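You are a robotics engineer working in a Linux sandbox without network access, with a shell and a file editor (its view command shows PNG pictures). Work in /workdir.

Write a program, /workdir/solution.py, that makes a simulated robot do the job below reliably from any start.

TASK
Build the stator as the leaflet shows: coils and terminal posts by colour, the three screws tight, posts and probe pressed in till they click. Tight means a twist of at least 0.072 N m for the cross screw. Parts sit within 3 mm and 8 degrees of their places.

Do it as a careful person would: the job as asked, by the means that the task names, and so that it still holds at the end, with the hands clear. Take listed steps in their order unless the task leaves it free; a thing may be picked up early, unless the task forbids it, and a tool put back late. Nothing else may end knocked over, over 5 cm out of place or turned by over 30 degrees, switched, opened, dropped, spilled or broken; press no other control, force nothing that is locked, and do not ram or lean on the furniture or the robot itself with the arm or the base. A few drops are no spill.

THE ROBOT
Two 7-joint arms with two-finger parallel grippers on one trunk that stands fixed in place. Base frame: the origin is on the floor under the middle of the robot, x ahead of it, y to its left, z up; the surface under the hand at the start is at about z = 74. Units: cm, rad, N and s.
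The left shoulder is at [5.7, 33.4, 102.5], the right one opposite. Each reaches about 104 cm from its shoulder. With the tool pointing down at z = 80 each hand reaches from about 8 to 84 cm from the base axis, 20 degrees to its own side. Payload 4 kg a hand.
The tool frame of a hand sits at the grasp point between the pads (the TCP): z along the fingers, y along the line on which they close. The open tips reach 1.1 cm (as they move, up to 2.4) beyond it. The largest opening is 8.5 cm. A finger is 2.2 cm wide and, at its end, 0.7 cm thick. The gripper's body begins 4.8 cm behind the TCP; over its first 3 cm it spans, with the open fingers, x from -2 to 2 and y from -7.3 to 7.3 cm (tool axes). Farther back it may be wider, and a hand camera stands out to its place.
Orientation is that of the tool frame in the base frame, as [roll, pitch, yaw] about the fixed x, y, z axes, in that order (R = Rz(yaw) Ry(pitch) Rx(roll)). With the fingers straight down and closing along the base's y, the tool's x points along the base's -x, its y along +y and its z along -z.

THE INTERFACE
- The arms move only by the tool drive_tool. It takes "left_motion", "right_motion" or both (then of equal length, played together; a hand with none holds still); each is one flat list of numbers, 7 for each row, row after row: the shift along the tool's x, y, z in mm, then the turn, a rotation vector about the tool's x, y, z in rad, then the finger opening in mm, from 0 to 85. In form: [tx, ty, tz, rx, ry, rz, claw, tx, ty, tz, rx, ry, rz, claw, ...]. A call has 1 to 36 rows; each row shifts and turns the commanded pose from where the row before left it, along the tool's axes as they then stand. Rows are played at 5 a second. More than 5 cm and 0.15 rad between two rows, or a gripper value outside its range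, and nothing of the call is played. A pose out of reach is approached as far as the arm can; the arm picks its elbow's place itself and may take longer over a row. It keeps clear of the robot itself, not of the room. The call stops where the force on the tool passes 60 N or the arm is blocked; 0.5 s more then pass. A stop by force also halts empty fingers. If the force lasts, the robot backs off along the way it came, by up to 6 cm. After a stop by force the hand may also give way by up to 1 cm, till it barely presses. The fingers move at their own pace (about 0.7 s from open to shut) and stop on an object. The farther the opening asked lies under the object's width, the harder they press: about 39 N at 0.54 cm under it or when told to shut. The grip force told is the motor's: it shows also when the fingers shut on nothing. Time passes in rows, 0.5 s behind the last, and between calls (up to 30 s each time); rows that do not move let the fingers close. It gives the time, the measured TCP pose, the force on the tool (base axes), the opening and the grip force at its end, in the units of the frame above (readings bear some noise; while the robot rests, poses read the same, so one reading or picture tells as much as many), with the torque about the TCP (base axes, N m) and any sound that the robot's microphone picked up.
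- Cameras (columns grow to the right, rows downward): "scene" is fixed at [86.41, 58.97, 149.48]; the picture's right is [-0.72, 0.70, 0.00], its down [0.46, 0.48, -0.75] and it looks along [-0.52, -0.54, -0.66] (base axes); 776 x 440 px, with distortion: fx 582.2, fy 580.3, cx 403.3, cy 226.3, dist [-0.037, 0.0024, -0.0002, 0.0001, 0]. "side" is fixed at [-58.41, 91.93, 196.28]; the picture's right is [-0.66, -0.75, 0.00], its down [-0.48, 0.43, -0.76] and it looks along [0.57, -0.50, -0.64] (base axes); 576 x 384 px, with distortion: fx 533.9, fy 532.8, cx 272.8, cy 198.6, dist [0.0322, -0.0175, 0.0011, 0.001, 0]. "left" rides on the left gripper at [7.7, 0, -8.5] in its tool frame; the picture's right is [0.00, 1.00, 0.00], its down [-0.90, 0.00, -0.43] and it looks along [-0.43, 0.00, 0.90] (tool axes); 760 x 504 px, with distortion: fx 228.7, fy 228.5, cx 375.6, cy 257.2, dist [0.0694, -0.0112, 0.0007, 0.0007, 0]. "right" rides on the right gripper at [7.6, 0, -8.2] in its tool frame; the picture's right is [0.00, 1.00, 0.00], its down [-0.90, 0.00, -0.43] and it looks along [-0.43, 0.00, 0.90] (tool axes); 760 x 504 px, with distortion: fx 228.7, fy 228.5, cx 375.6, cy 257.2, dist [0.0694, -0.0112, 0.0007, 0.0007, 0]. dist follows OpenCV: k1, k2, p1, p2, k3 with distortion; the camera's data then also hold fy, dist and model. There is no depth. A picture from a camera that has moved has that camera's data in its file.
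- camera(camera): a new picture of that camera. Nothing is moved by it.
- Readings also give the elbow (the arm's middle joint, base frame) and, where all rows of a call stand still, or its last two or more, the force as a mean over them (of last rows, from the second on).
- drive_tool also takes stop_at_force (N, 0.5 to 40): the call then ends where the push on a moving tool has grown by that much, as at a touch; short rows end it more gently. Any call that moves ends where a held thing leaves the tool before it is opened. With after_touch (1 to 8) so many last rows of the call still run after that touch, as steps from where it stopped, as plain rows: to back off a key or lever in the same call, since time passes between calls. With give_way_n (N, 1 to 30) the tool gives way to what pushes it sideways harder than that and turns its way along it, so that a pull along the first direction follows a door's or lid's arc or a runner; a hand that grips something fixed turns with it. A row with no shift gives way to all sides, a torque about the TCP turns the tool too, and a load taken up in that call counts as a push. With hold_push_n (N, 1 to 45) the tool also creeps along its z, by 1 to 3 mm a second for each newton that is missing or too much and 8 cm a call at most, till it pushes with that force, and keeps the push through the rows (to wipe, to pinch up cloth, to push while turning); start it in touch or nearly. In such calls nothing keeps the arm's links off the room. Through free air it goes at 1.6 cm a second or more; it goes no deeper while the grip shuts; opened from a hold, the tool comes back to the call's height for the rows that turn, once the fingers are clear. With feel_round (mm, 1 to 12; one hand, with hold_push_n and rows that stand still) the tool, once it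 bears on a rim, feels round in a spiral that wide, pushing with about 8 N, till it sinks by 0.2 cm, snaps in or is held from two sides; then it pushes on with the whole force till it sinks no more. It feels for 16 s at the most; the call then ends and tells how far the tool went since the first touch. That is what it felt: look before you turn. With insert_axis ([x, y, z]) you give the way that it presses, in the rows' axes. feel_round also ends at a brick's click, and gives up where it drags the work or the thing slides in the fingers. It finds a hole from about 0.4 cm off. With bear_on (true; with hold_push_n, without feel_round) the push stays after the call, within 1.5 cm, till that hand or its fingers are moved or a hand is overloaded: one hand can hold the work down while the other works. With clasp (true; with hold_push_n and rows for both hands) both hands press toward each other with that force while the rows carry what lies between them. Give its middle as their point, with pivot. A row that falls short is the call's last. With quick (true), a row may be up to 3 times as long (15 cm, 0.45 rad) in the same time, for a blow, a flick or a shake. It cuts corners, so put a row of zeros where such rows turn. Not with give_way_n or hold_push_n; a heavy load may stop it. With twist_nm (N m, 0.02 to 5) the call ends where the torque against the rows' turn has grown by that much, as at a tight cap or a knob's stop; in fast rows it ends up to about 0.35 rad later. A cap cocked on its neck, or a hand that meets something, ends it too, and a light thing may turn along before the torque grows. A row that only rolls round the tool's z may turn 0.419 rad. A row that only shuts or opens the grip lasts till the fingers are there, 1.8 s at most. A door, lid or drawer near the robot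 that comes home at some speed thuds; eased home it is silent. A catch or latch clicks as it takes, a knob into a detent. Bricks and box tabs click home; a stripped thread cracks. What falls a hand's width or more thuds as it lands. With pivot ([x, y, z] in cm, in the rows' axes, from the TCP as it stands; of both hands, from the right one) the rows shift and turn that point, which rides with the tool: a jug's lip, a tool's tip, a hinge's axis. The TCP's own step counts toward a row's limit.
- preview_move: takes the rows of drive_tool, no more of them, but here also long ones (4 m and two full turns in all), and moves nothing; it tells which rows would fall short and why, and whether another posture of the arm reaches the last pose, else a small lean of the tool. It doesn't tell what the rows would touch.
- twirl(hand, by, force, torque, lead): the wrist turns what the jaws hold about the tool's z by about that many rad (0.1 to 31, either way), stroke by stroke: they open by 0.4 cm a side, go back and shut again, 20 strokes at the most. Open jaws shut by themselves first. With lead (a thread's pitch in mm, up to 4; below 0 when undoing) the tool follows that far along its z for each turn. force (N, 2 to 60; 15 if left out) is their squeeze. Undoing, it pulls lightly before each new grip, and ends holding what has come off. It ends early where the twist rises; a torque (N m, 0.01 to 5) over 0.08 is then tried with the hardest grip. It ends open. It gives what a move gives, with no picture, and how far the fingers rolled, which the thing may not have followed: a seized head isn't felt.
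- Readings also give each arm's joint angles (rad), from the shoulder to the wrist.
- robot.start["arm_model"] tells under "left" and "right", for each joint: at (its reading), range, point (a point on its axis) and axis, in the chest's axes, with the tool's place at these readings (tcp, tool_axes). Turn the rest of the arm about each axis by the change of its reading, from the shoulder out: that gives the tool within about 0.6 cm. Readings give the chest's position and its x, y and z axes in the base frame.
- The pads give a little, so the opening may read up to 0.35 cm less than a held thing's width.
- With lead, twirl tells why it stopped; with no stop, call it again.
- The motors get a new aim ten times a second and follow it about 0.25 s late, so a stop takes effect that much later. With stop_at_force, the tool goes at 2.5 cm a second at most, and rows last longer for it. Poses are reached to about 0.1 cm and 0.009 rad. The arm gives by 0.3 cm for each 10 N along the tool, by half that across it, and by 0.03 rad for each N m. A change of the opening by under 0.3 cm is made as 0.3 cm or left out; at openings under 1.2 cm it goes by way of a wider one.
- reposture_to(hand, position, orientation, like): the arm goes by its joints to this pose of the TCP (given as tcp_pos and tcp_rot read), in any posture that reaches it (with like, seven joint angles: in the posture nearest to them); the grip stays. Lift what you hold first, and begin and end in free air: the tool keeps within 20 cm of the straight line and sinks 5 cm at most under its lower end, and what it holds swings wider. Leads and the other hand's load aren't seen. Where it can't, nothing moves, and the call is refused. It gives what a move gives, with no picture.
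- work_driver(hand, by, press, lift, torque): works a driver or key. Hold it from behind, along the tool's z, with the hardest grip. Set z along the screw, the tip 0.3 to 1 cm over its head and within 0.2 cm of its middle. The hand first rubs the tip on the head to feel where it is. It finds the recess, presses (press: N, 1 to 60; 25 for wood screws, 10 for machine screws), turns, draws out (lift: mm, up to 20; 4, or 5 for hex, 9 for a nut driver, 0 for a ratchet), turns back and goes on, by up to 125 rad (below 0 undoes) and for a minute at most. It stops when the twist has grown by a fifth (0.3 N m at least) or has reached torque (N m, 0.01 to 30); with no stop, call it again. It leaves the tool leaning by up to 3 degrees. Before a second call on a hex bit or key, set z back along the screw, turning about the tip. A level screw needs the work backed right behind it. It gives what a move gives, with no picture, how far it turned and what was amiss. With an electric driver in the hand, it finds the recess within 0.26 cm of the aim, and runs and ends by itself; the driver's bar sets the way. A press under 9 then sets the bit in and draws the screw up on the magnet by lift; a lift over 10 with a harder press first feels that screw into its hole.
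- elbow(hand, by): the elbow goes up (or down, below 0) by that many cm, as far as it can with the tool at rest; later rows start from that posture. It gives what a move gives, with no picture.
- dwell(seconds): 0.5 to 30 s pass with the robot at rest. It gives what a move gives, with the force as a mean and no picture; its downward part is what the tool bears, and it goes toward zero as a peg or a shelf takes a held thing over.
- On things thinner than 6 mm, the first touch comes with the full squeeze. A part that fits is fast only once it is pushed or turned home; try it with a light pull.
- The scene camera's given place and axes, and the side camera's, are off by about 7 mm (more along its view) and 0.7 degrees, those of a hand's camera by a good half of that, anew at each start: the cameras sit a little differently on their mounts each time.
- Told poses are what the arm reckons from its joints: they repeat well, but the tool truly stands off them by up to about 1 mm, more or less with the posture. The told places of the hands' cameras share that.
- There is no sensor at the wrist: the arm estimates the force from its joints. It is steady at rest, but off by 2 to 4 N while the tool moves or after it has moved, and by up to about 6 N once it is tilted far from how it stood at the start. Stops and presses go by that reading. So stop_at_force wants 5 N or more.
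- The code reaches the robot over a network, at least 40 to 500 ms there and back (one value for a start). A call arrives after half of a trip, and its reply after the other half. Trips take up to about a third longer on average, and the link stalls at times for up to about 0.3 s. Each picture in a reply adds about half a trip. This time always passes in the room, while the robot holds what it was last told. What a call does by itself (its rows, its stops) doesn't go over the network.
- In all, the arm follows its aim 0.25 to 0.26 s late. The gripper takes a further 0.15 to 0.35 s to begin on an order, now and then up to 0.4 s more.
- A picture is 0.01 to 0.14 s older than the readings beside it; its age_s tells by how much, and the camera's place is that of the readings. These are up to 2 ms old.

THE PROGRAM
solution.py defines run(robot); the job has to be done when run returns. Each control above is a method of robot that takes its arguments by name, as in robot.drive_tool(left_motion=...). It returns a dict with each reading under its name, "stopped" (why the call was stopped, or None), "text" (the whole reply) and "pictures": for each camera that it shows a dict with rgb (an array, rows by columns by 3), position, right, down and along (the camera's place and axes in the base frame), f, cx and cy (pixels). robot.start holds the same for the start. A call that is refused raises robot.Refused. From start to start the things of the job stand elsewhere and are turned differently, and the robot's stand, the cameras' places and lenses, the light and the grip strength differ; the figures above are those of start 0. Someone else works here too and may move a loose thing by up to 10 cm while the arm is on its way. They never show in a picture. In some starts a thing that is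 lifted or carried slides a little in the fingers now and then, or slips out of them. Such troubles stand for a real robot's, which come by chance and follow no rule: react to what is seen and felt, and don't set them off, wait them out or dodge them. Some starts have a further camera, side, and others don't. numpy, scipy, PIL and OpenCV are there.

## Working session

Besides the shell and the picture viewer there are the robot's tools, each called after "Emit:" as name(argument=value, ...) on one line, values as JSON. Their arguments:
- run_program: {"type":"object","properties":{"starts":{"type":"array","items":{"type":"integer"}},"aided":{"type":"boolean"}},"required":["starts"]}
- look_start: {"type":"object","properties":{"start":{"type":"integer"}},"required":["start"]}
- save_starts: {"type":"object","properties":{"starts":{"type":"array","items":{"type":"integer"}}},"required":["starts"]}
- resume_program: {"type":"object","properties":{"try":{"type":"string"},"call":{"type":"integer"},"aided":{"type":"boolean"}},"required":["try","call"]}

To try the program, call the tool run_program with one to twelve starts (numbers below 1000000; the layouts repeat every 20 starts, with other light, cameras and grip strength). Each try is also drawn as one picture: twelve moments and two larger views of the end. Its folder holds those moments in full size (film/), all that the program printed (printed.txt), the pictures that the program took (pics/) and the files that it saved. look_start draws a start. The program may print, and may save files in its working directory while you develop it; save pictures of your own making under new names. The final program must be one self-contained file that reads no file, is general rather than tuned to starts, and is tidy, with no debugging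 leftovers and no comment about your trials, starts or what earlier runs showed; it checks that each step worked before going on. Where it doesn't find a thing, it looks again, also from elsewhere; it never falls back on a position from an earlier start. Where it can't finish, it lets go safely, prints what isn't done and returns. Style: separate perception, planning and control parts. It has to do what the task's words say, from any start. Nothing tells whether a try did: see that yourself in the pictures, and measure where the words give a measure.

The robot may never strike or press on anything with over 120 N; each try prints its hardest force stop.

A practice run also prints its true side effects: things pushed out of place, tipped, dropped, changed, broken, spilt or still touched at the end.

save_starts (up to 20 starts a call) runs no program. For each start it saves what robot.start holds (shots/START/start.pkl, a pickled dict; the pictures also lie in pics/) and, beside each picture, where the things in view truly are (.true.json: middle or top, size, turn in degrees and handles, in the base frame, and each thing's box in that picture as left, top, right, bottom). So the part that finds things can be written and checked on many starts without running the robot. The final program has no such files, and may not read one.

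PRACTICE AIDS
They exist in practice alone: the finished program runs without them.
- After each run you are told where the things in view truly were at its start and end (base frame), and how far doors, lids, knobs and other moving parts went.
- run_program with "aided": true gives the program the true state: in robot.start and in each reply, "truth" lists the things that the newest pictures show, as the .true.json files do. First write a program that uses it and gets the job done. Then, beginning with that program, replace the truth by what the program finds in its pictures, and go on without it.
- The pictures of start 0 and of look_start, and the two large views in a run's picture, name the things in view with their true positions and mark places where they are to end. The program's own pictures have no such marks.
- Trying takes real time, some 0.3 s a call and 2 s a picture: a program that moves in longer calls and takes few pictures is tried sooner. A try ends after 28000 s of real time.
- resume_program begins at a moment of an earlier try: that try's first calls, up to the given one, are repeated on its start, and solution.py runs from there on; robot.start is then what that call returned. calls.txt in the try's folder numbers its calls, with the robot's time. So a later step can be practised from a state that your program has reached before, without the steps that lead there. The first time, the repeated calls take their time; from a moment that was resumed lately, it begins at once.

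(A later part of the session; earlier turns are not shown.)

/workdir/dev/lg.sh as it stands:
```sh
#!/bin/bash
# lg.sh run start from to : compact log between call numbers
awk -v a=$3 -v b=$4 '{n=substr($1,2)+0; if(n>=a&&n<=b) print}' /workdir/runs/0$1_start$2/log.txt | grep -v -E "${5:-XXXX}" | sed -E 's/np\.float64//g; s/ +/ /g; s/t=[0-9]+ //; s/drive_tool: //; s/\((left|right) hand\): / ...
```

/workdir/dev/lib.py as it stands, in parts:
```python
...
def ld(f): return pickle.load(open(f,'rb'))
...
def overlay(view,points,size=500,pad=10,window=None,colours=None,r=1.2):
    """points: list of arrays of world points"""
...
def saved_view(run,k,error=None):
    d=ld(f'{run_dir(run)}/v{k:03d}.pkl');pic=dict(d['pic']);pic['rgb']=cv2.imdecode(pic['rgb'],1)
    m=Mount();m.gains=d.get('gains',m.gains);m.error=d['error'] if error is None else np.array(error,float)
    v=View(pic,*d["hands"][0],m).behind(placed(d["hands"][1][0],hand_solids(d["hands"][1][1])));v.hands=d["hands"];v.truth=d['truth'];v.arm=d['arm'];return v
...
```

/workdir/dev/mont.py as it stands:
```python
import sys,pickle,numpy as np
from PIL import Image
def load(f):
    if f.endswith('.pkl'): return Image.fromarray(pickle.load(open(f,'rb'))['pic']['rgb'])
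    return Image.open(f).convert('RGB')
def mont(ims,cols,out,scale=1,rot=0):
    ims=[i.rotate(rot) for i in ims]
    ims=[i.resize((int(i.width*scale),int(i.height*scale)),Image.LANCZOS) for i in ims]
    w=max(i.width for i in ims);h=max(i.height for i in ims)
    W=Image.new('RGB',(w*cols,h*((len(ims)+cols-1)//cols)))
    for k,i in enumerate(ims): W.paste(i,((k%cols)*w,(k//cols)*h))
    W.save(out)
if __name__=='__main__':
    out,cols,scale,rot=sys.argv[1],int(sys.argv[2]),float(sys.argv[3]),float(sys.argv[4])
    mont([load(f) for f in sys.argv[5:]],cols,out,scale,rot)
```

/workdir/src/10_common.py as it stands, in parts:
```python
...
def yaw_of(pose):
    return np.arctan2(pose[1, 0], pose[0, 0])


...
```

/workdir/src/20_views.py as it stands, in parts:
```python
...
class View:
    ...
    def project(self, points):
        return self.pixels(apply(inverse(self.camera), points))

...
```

```bash
cd /workdir && W=260 dev/lg.sh 38 31 345 362 "housing|entered|lowered|stopped in row . the force on the tool changed" | head; W=170 dev/lg.sh 38 24 431 480 "housing|stopped in row|in hand|entered|lowered|taker" | head -14; cd dev; cat > t44.py <<'E'
from lib import *
# t44.py run_start x y z radius views...
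d=glob.glob(f'/workdir/runs/0{sys.argv[1]}_start{sys.argv[2]}')[0]; p=np.array(list(map(float,sys.argv[3:6]))); R=float(sys.argv[6]); ims=[]
for k in map(int,sys.argv[7:]):
    v=saved_view(d,k); uv=v.project(p); r=R*229/np.linalg.norm(p-v.eye)
    ims.append(overlay(v,[p[None]],330,window=(*(uv-r),*(uv+r))))
mont(ims,min(len(ims),5),'/workdir/tmp/m.png')
E
python t44.py 38 24 64.4 -14.1 74.3 6 68 69 70 71 72; cp ../tmp/m.png ../tmp/a.png; python t44.py 38 30 74.3 -19.2 75.4 8 35 36 37 38 39;  cp ../tmp/m.png ../tmp/b.png; python t44.py 38 31 31.5 -6 81 4 46 47 55 57 58; python mont.py ../tmp/m.png 1 1 0 ../tmp/a.png ../tmp/b.png ../tmp/m.png
```

```text
[345 v57] stopped in row 3 the force on the tool changed by as much as was asked | 
[345 v57] inserted [ 0.01 -0.11 1.76] [-0.8 1.3 1. ]
[346 v57] None | the left tool went since the first touch: [0.15, 0.06, -0.14]
[346 v57] felt [ 0.17 -0.05 1.61] [ 1.1 -6.1 4.7]
[348 v58] truth cross screw [-0.11 -0.01 0.2 ] tilt 8
[352 v58] stopped in row 3 the force on the tool changed by as much as was asked | 
[352 v58] inserted [-0.07 -0. 1.73] [0.3 2.1 0.9]
[353 v58] stopped in row 3 it sank and bears again, or is held from two sides | the left tool went since the first touch: [-0.52, 0.09, -1.45]
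[353 v58] felt [-0.59 0.07 0.29] [-0.7 0.9 1.9]
[359 v58] stopped in row 14 the force on the tool changed by as much as was asked | 
[431 v67] CHECKPOINT next: screw 3
[437 v69] pick screw right [ 64.49 -14.09 74.38] 0.78 [0.17 0.16 0.86 1.07]
[450 v73] pick screw right [ 64.46 -14. 74.38] 0.75 [0.1 0.03 0.86 1.07]
[456 v75] SETBACK screw 3 the screw couldn't be picked up
[465 v78] pick screw right [ 64.55 -14. 74.38] 0.77 [0.2 0.11 0.86 1.06]
```

View /workdir/tmp/m.png

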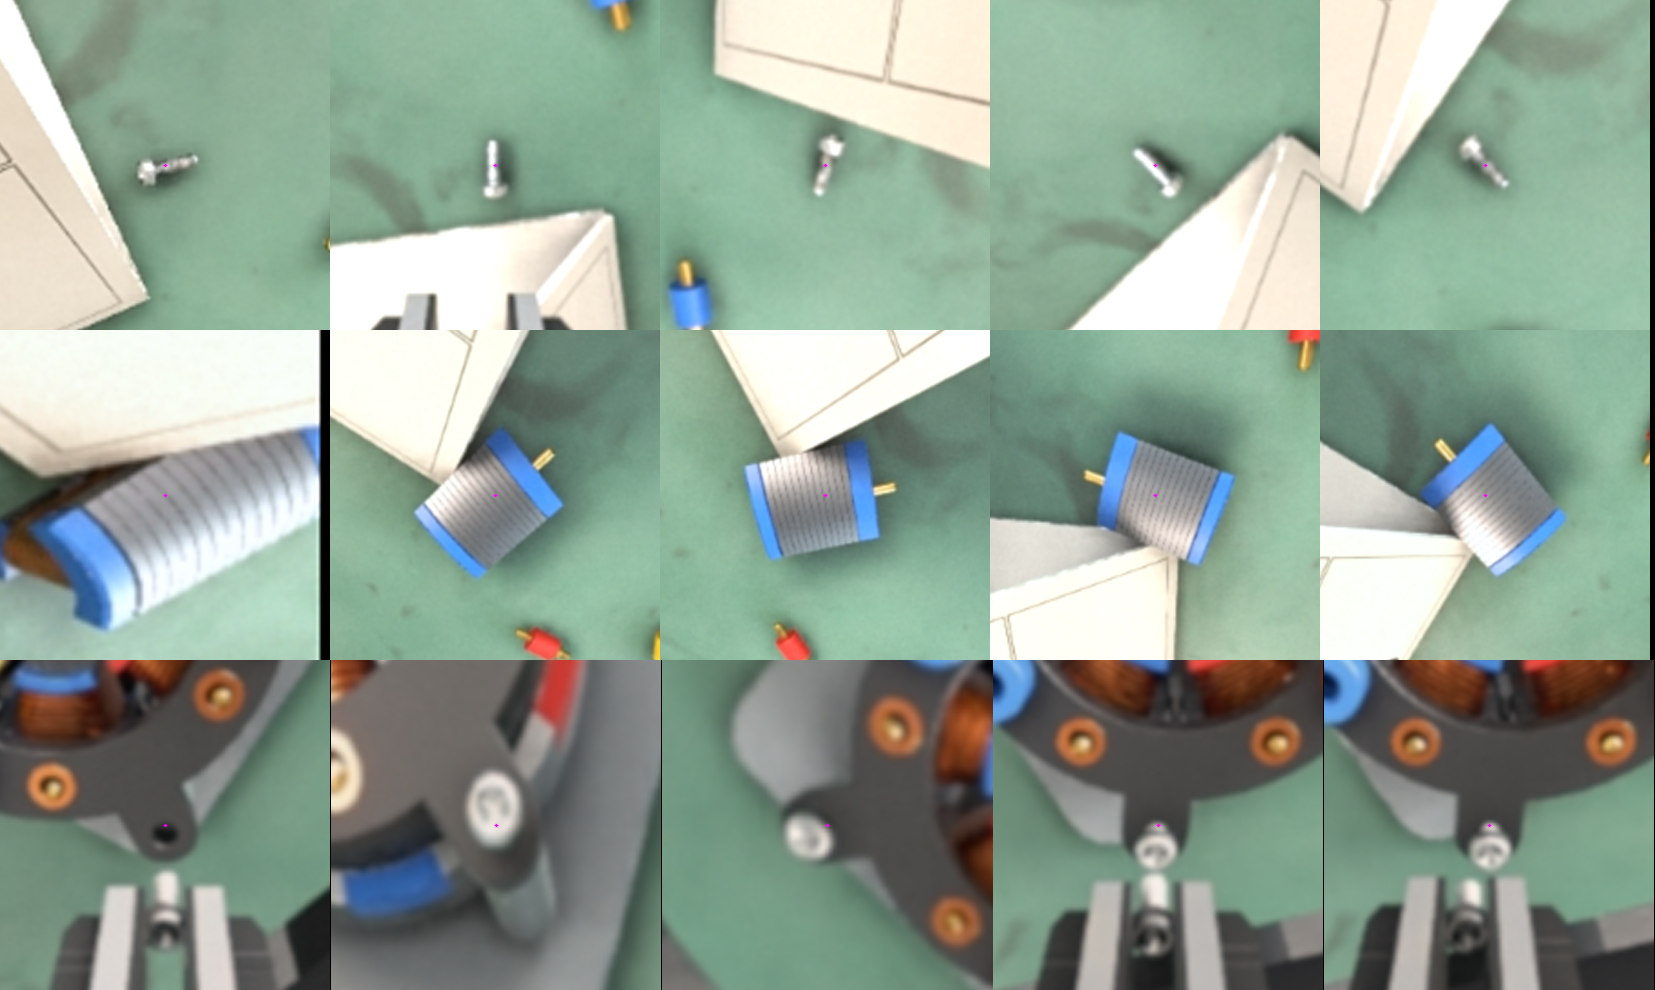

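```bash
cd /workdir/dev && cat > t45.py <<'E'
from lib import *
for d in sorted(glob.glob('/workdir/runs/038_start*')):
    cps=sorted(glob.glob(d+'/cp_*.pkl'),key=lambda f:int(f.split('_')[-1][:-4]))
    st=ld(cps[0]); L=[t for t in st['things'] if t['kind']=='leaflet']
    tr=[t for k in range(1,12) for t in saved_view(d,k).truth or [] if t['name']=='leaflet']
    if L and tr: print(d[-2:],(L[0]['pose'][:2,3]-tr[0]['centre'][:2]),round(np.degrees(yaw_of(L[0]['pose']))-tr[0]['yaw']-90,1),round(L[0]['score'],2),tr[0]['size'],tr[0]['centre'])
    else: print(d[-2:],len(L),len(tr))
    bare=np.unpackbits(st['bare'])[:95*171].reshape(95,171).astype(bool); xs=np.flatnonzero(bare.sum(1)>10)+10; ys=np.flatnonzero(bare.sum(0)>10)-85
    print('     bench x',xs.min(),xs.max(),'y',ys.min(),ys.max())
E
python t45.py; grep -E "^\[(2[4-6][0-9]) " ../runs/038_start29/log.txt | grep -v REFUSED | cut -c1-150 | head; sed -n '238,268p' ../runs/038_start29/calls.txt | tr '\n' ';'
```

```text
20 [-0.699  0.05 ] -0.1 0.99 [42.0, 19.3, 26.5] [77.1, -10.7, 87.3]
     bench x 23 92 y -61 59
21 [-0.614 -0.22 ] 0.4 1.0 [42.0, 19.3, 26.5] [83.7, -0.2, 87.3]
     bench x 33 101 y -56 64
22 [-0.344  0.296] 0.7 0.99 [42.0, 19.3, 26.5] [83.3, 3.6, 87.3]
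     bench x 28 98 y -51 69
23 [ 0.541 -0.877] 2.1 0.99 [42.0, 19.3, 26.5] [77.1, 5.8, 87.3]
     bench x 28 98 y -67 54
24 [-0.225  0.263] 0.3 0.99 [42.0, 19.3, 26.5] [72.7, 8.6, 87.3]
     bench x 18 104 y -56 65
25 [-0.346 -0.086] -0.3 0.91 [42.0, 19.3, 26.5] [92.4, 7.8, 87.3]
     bench x 37 104 y -56 65
26 [-0.435 -0.407] 0.2 0.9 [42.0, 19.3, 26.5] [93.6, -3.9, 87.3]
     bench x 37 104 y -56 64
27 [-0.604 -0.176] -0.3 0.98 [42.0, 19.3, 26.5] [79.2, 12.8, 87.3]
     bench x 28 97 y -56 64
28 [-0.087  0.048] -0.1 0.97 [42.0, 19.3, 26.5] [70.7, 11.0, 87.3]
     bench x 11 93 y -56 64
29 [-0.33   0.011] 0.0 0.97 [42.0, 19.3, 26.5] [72.4, 15.8, 87.3]
     bench x 23 93 y -56 64
30 [-0.303  0.126] 0.4 1.0 [42.0, 19.3, 26.5] [83.2, 3.8, 87.3]
     bench x 28 97 y -61 59
31 [-0.548 -0.232] -0.5 0.99 [42.0, 19.3, 26.5] [72.2, -7.2, 87.3]
     bench x 23 92 y -66 54
[240 t=565 v41] gripped True 0.05 4.0 [ 1.3 -0.8  1.9]
[247 t=592 v41] SETBACK yellow coils the left arm finds no way
[250 t=600 v41] SETBACK in recovery the left arm finds no way
[253 t=608 v41] SETBACK in recovery the left arm finds no way
[256 t=616 v41] SETBACK in recovery the left arm finds no way
[259 t=624 v41] SETBACK in recovery the left arm finds no way
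[261 t=630 v42] searched yellow coil [40.   42.   74.08] []
[263 t=636 v43] searched yellow coil [54.   56.   74.08] []
[265 t=648 v44] searched yellow coil [40.   56.   74.08] [(array([33.88, 50.14, 77.08]), np.float64(0.6))]
[266 t=653 v44]    drive_tool: None | heard: thud, thud
238 561.0 s drive_tool;239 563.5 s drive_tool;240 565.1 s drive_tool;241 566.8 s drive_tool;242 576.0 s reposture_to;243 578.8 s reposture_to;244 581.3 s reposture_to;245 583.6 s reposture_to;246 585.6 s reposture_to;247 591.7 s reposture_to;248 593.0 s drive_tool;249 596.4 s reposture_to;250 599.7 s reposture_to;251 601.1 s drive_tool;252 604.4 s reposture_to;253 607.7 s reposture_to;254 609.1 s drive_tool;255 612.4 s reposture_to;256 615.8 s reposture_to;257 617.1 s drive_tool;258 620.5 s reposture_to;259 623.9 s reposture_to;260 629.5 s reposture_to;261 629.6 s camera;262 635.6 s reposture_to;263 635.7 s camera;264 648.2 s reposture_to;265 648.4 s camera;266 653.1 s drive_tool;267 658.6 s reposture_to;268 659.8 s drive_tool;
```

```bash
cd /workdir && grep -H REFUSED runs/03[5678]_start*/log.txt | sed -E 's/runs\///; s/\/log.txt:\[([0-9]+) [^]]*\]/ \1/; s/reposture_to REFUSED //; s/it found no way there; nothing moved//; s/ +/ /g' | awk '{k=$1; for(i=3;i<=NF;i++)k=k" "$i; if(!(k in s)){s[k]=1; print}}' | cut -c1-110 | awk 'NR%2==1' | head -60; grep -c REFUSED runs/038_start*/log.txt | tr '\n' ' '; python - <<'E'
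import pickle,numpy as np
st=pickle.load(open('/workdir/shots/0/start.pkl','rb'))
print(np.round(st['arm_model']['left']['range'],2).tolist()); print(np.round(st['arm_model']['left']['point'],1).tolist())
E
```

```text
035_start0 213 right [ 0.4 1.22 -0.01 1.14 -1.46 1.44 -0.79]
035_start5 508 right [ 0.38 1.29 -0.07 1.11 -1.61 1.61 2.4 ]
035_start7 427 right [-0.41 1.2 -0.37 1.66 -0.77 1.36 2.68]
036_start3 103 right [-0.01 1.07 -0.01 1.57 -1.49 1.42 -0.5 ]
036_start4 232 right [ 0.23 0.83 -0.08 1.42 -1.35 1.27 -0.03]
036_start4 233 right [ 0.16 1.09 -0.08 1.52 -1.63 1.27 -0.53]
036_start4 233 right [ 0.16 0.98 -0.08 1.56 -1.63 1.27 -0.53]
036_start4 233 right [-0.06 0.69 -0.08 1.71 -1.39 1.27 -0.11]
036_start5 117 left [ 0.35 1.31 -0.04 0.7 -1.38 1.52 -1.13]
036_start8 257 left [ 1.58 1.15 0.15 1.62 1.83 1.45 -0.53]
036_start8 257 left [ 1.58 0.86 0.15 1.63 1.83 1.45 -0.53]
036_start8 414 left [-0.47 0.03 -0. 1.82 0. 1.29 2.04]
036_start9 122 right [ 0.32 0.96 -0.01 1.39 -1.56 1.18 -0.37]
038_start23 91 left [1.51 1.14 0.5 2.28 2.07 1.02 2.73]
038_start23 604 right [ 0.19 1.37 -0.08 1.17 -1.37 1.61 2.53]
038_start24 96 left [1.94 1.12 0.64 2.17 1.81 0.74 2.94]
038_start24 98 left [1.74 0.63 0.64 1.91 1.81 0.74 2.94]
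038_start24 218 right [1.25 0.81 0.31 2.12 1.5 1.07 1.23]
038_start24 238 right [1.56 1.13 0.56 2.27 2.06 0.92 2.74]
038_start24 238 right [1.34 0.88 0.43 2.02 1.41 1.04 1.63]
038_start25 653 right [ 0.34 1.47 -0.09 0.63 -1.58 1.62 2.09]
038_start25 714 right [ 0.96 1.23 0.37 0.74 1.42 1.37 -0.96]
038_start26 504 left [-0.01 0.43 0.1 1.08 -0.1 1.48 -0.09]
038_start26 753 right [ 0.34 1.36 -0.09 0.66 -1.58 1.62 2.09]
038_start27 209 right [ 1.73 1.1 0.1 1.61 1.3 1.3 -2.68]
038_start27 211 right [ 1.71 0.9 0.1 1.65 1.25 1.29 -2.52]
038_start27 211 right [ 1.68 0.8 0.1 1.63 1.15 1.27 -2.19]
038_start27 212 right [ 1.7 0.92 0.09 1.58 1.24 1.32 -2.46]
038_start27 212 right [ 1.69 0.85 0.09 1.58 1.19 1.31 -2.29]
038_start27 212 right [ 1.66 0.72 0.09 1.57 1.08 1.3 -1.95]
038_start27 213 right [ 1.7 0.9 0.09 1.59 1.25 1.32 -2.49]
038_start27 214 right [ 1.7 0.9 0.08 1.58 1.26 1.34 -2.47]
038_start27 214 right [ 1.68 0.73 0.08 1.56 1.16 1.34 -2.16]
038_start27 214 right [ 1.71 0.82 0.08 1.62 1.31 1.33 -2.63]
038_start27 214 right [ 1.69 0.66 0.08 1.58 1.21 1.34 -2.32]
038_start28 204 left [-0.58 1.13 -0.41 1.76 -0.46 1.37 2.67]
038_start28 401 right [ 0.39 1.03 -0.02 1.42 -1.8 1.2 -0.61]
038_start28 401 right [ 0.31 0.84 -0.02 1.41 -1.55 1.19 -0.25]
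038_start28 402 right [ 0.31 0.94 -0.02 1.4 -1.55 1.19 -0.25]
038_start28 718 right [ 1.74 0.9 0.18 2.43 2.05 1.58 -0.26]
038_start28 731 right [ 1.73 0.9 0.18 2.43 2.05 1.58 -0.26]
038_start28 750 right [ 1.74 0.9 0.19 2.43 2.05 1.58 -0.26]
038_start28 779 right [ 1.69 0.62 0.1 1.52 1.27 1.29 -0.15]
038_start28 920 right [-0.29 1.33 -0.29 2.22 -2.19 1.56 -2.65]
038_start29 175 right [ 1.78 0.97 0.07 1.6 1.28 1.36 -2.65]
038_start29 178 right [-0.67 0.74 -0.53 2.43 -2.25 1. -2.69]
038_start29 242 left [ 1.82 1.18 0.51 1.89 0.42 1.29 -2.68]
038_start29 246 left [ 1.71 0.78 0.51 1.96 0.42 1.29 -2.68]
038_start29 252 left [ 1.96 0.65 0.5 2.2 0.42 1.29 -2.68]
038_start31 278 right [-0.02 0.98 -0.11 2.01 -1.98 1.27 -0.1 ]
runs/038_start20/log.txt:5 runs/038_start21/log.txt:0 runs/038_start22/log.txt:0 runs/038_start23/log.txt:5 runs/038_start24/log.txt:17 runs/038_start25/log.txt:9 runs/038_start26/log.txt:11 runs/038_start27/log.txt:42 runs/038_start28/log.txt:24 runs/038_start29/log.txt:51 runs/038_start30/log.txt:0 runs/038_start31/log.txt:1 [[-3.05, 3.05], [-2.2, 2.2], [-3.05, 3.05], [0.03, 2.53], [-3.05, 3.05], [-2.04, 2.04], [-3.05, 3.05]]
[[6.0, 33.0, -12.8], [5.7, 33.4, 0.0], [12.2, 39.6, 19.0], [19.1, 44.8, 38.2], [37.9, 37.5, 32.8], [47.5, 34.1, 30.0], [47.5, 34.1, 13.3]]
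```

```bash
cd /workdir && ls runs/038_start29/film | head -30; python dev/mont.py tmp/m.png 2 1 0 start0/pics/000_side.png start0/pics/000_scene.png
```

```text
00_0s.png
01_56s.png
02_144s.png
03_204s.png
04_284s.png
05_397s.png
06_616s.png
07_852s.png
08_1111s.png
09_1316s.png
10_1554s.png
11_1817s.png
```

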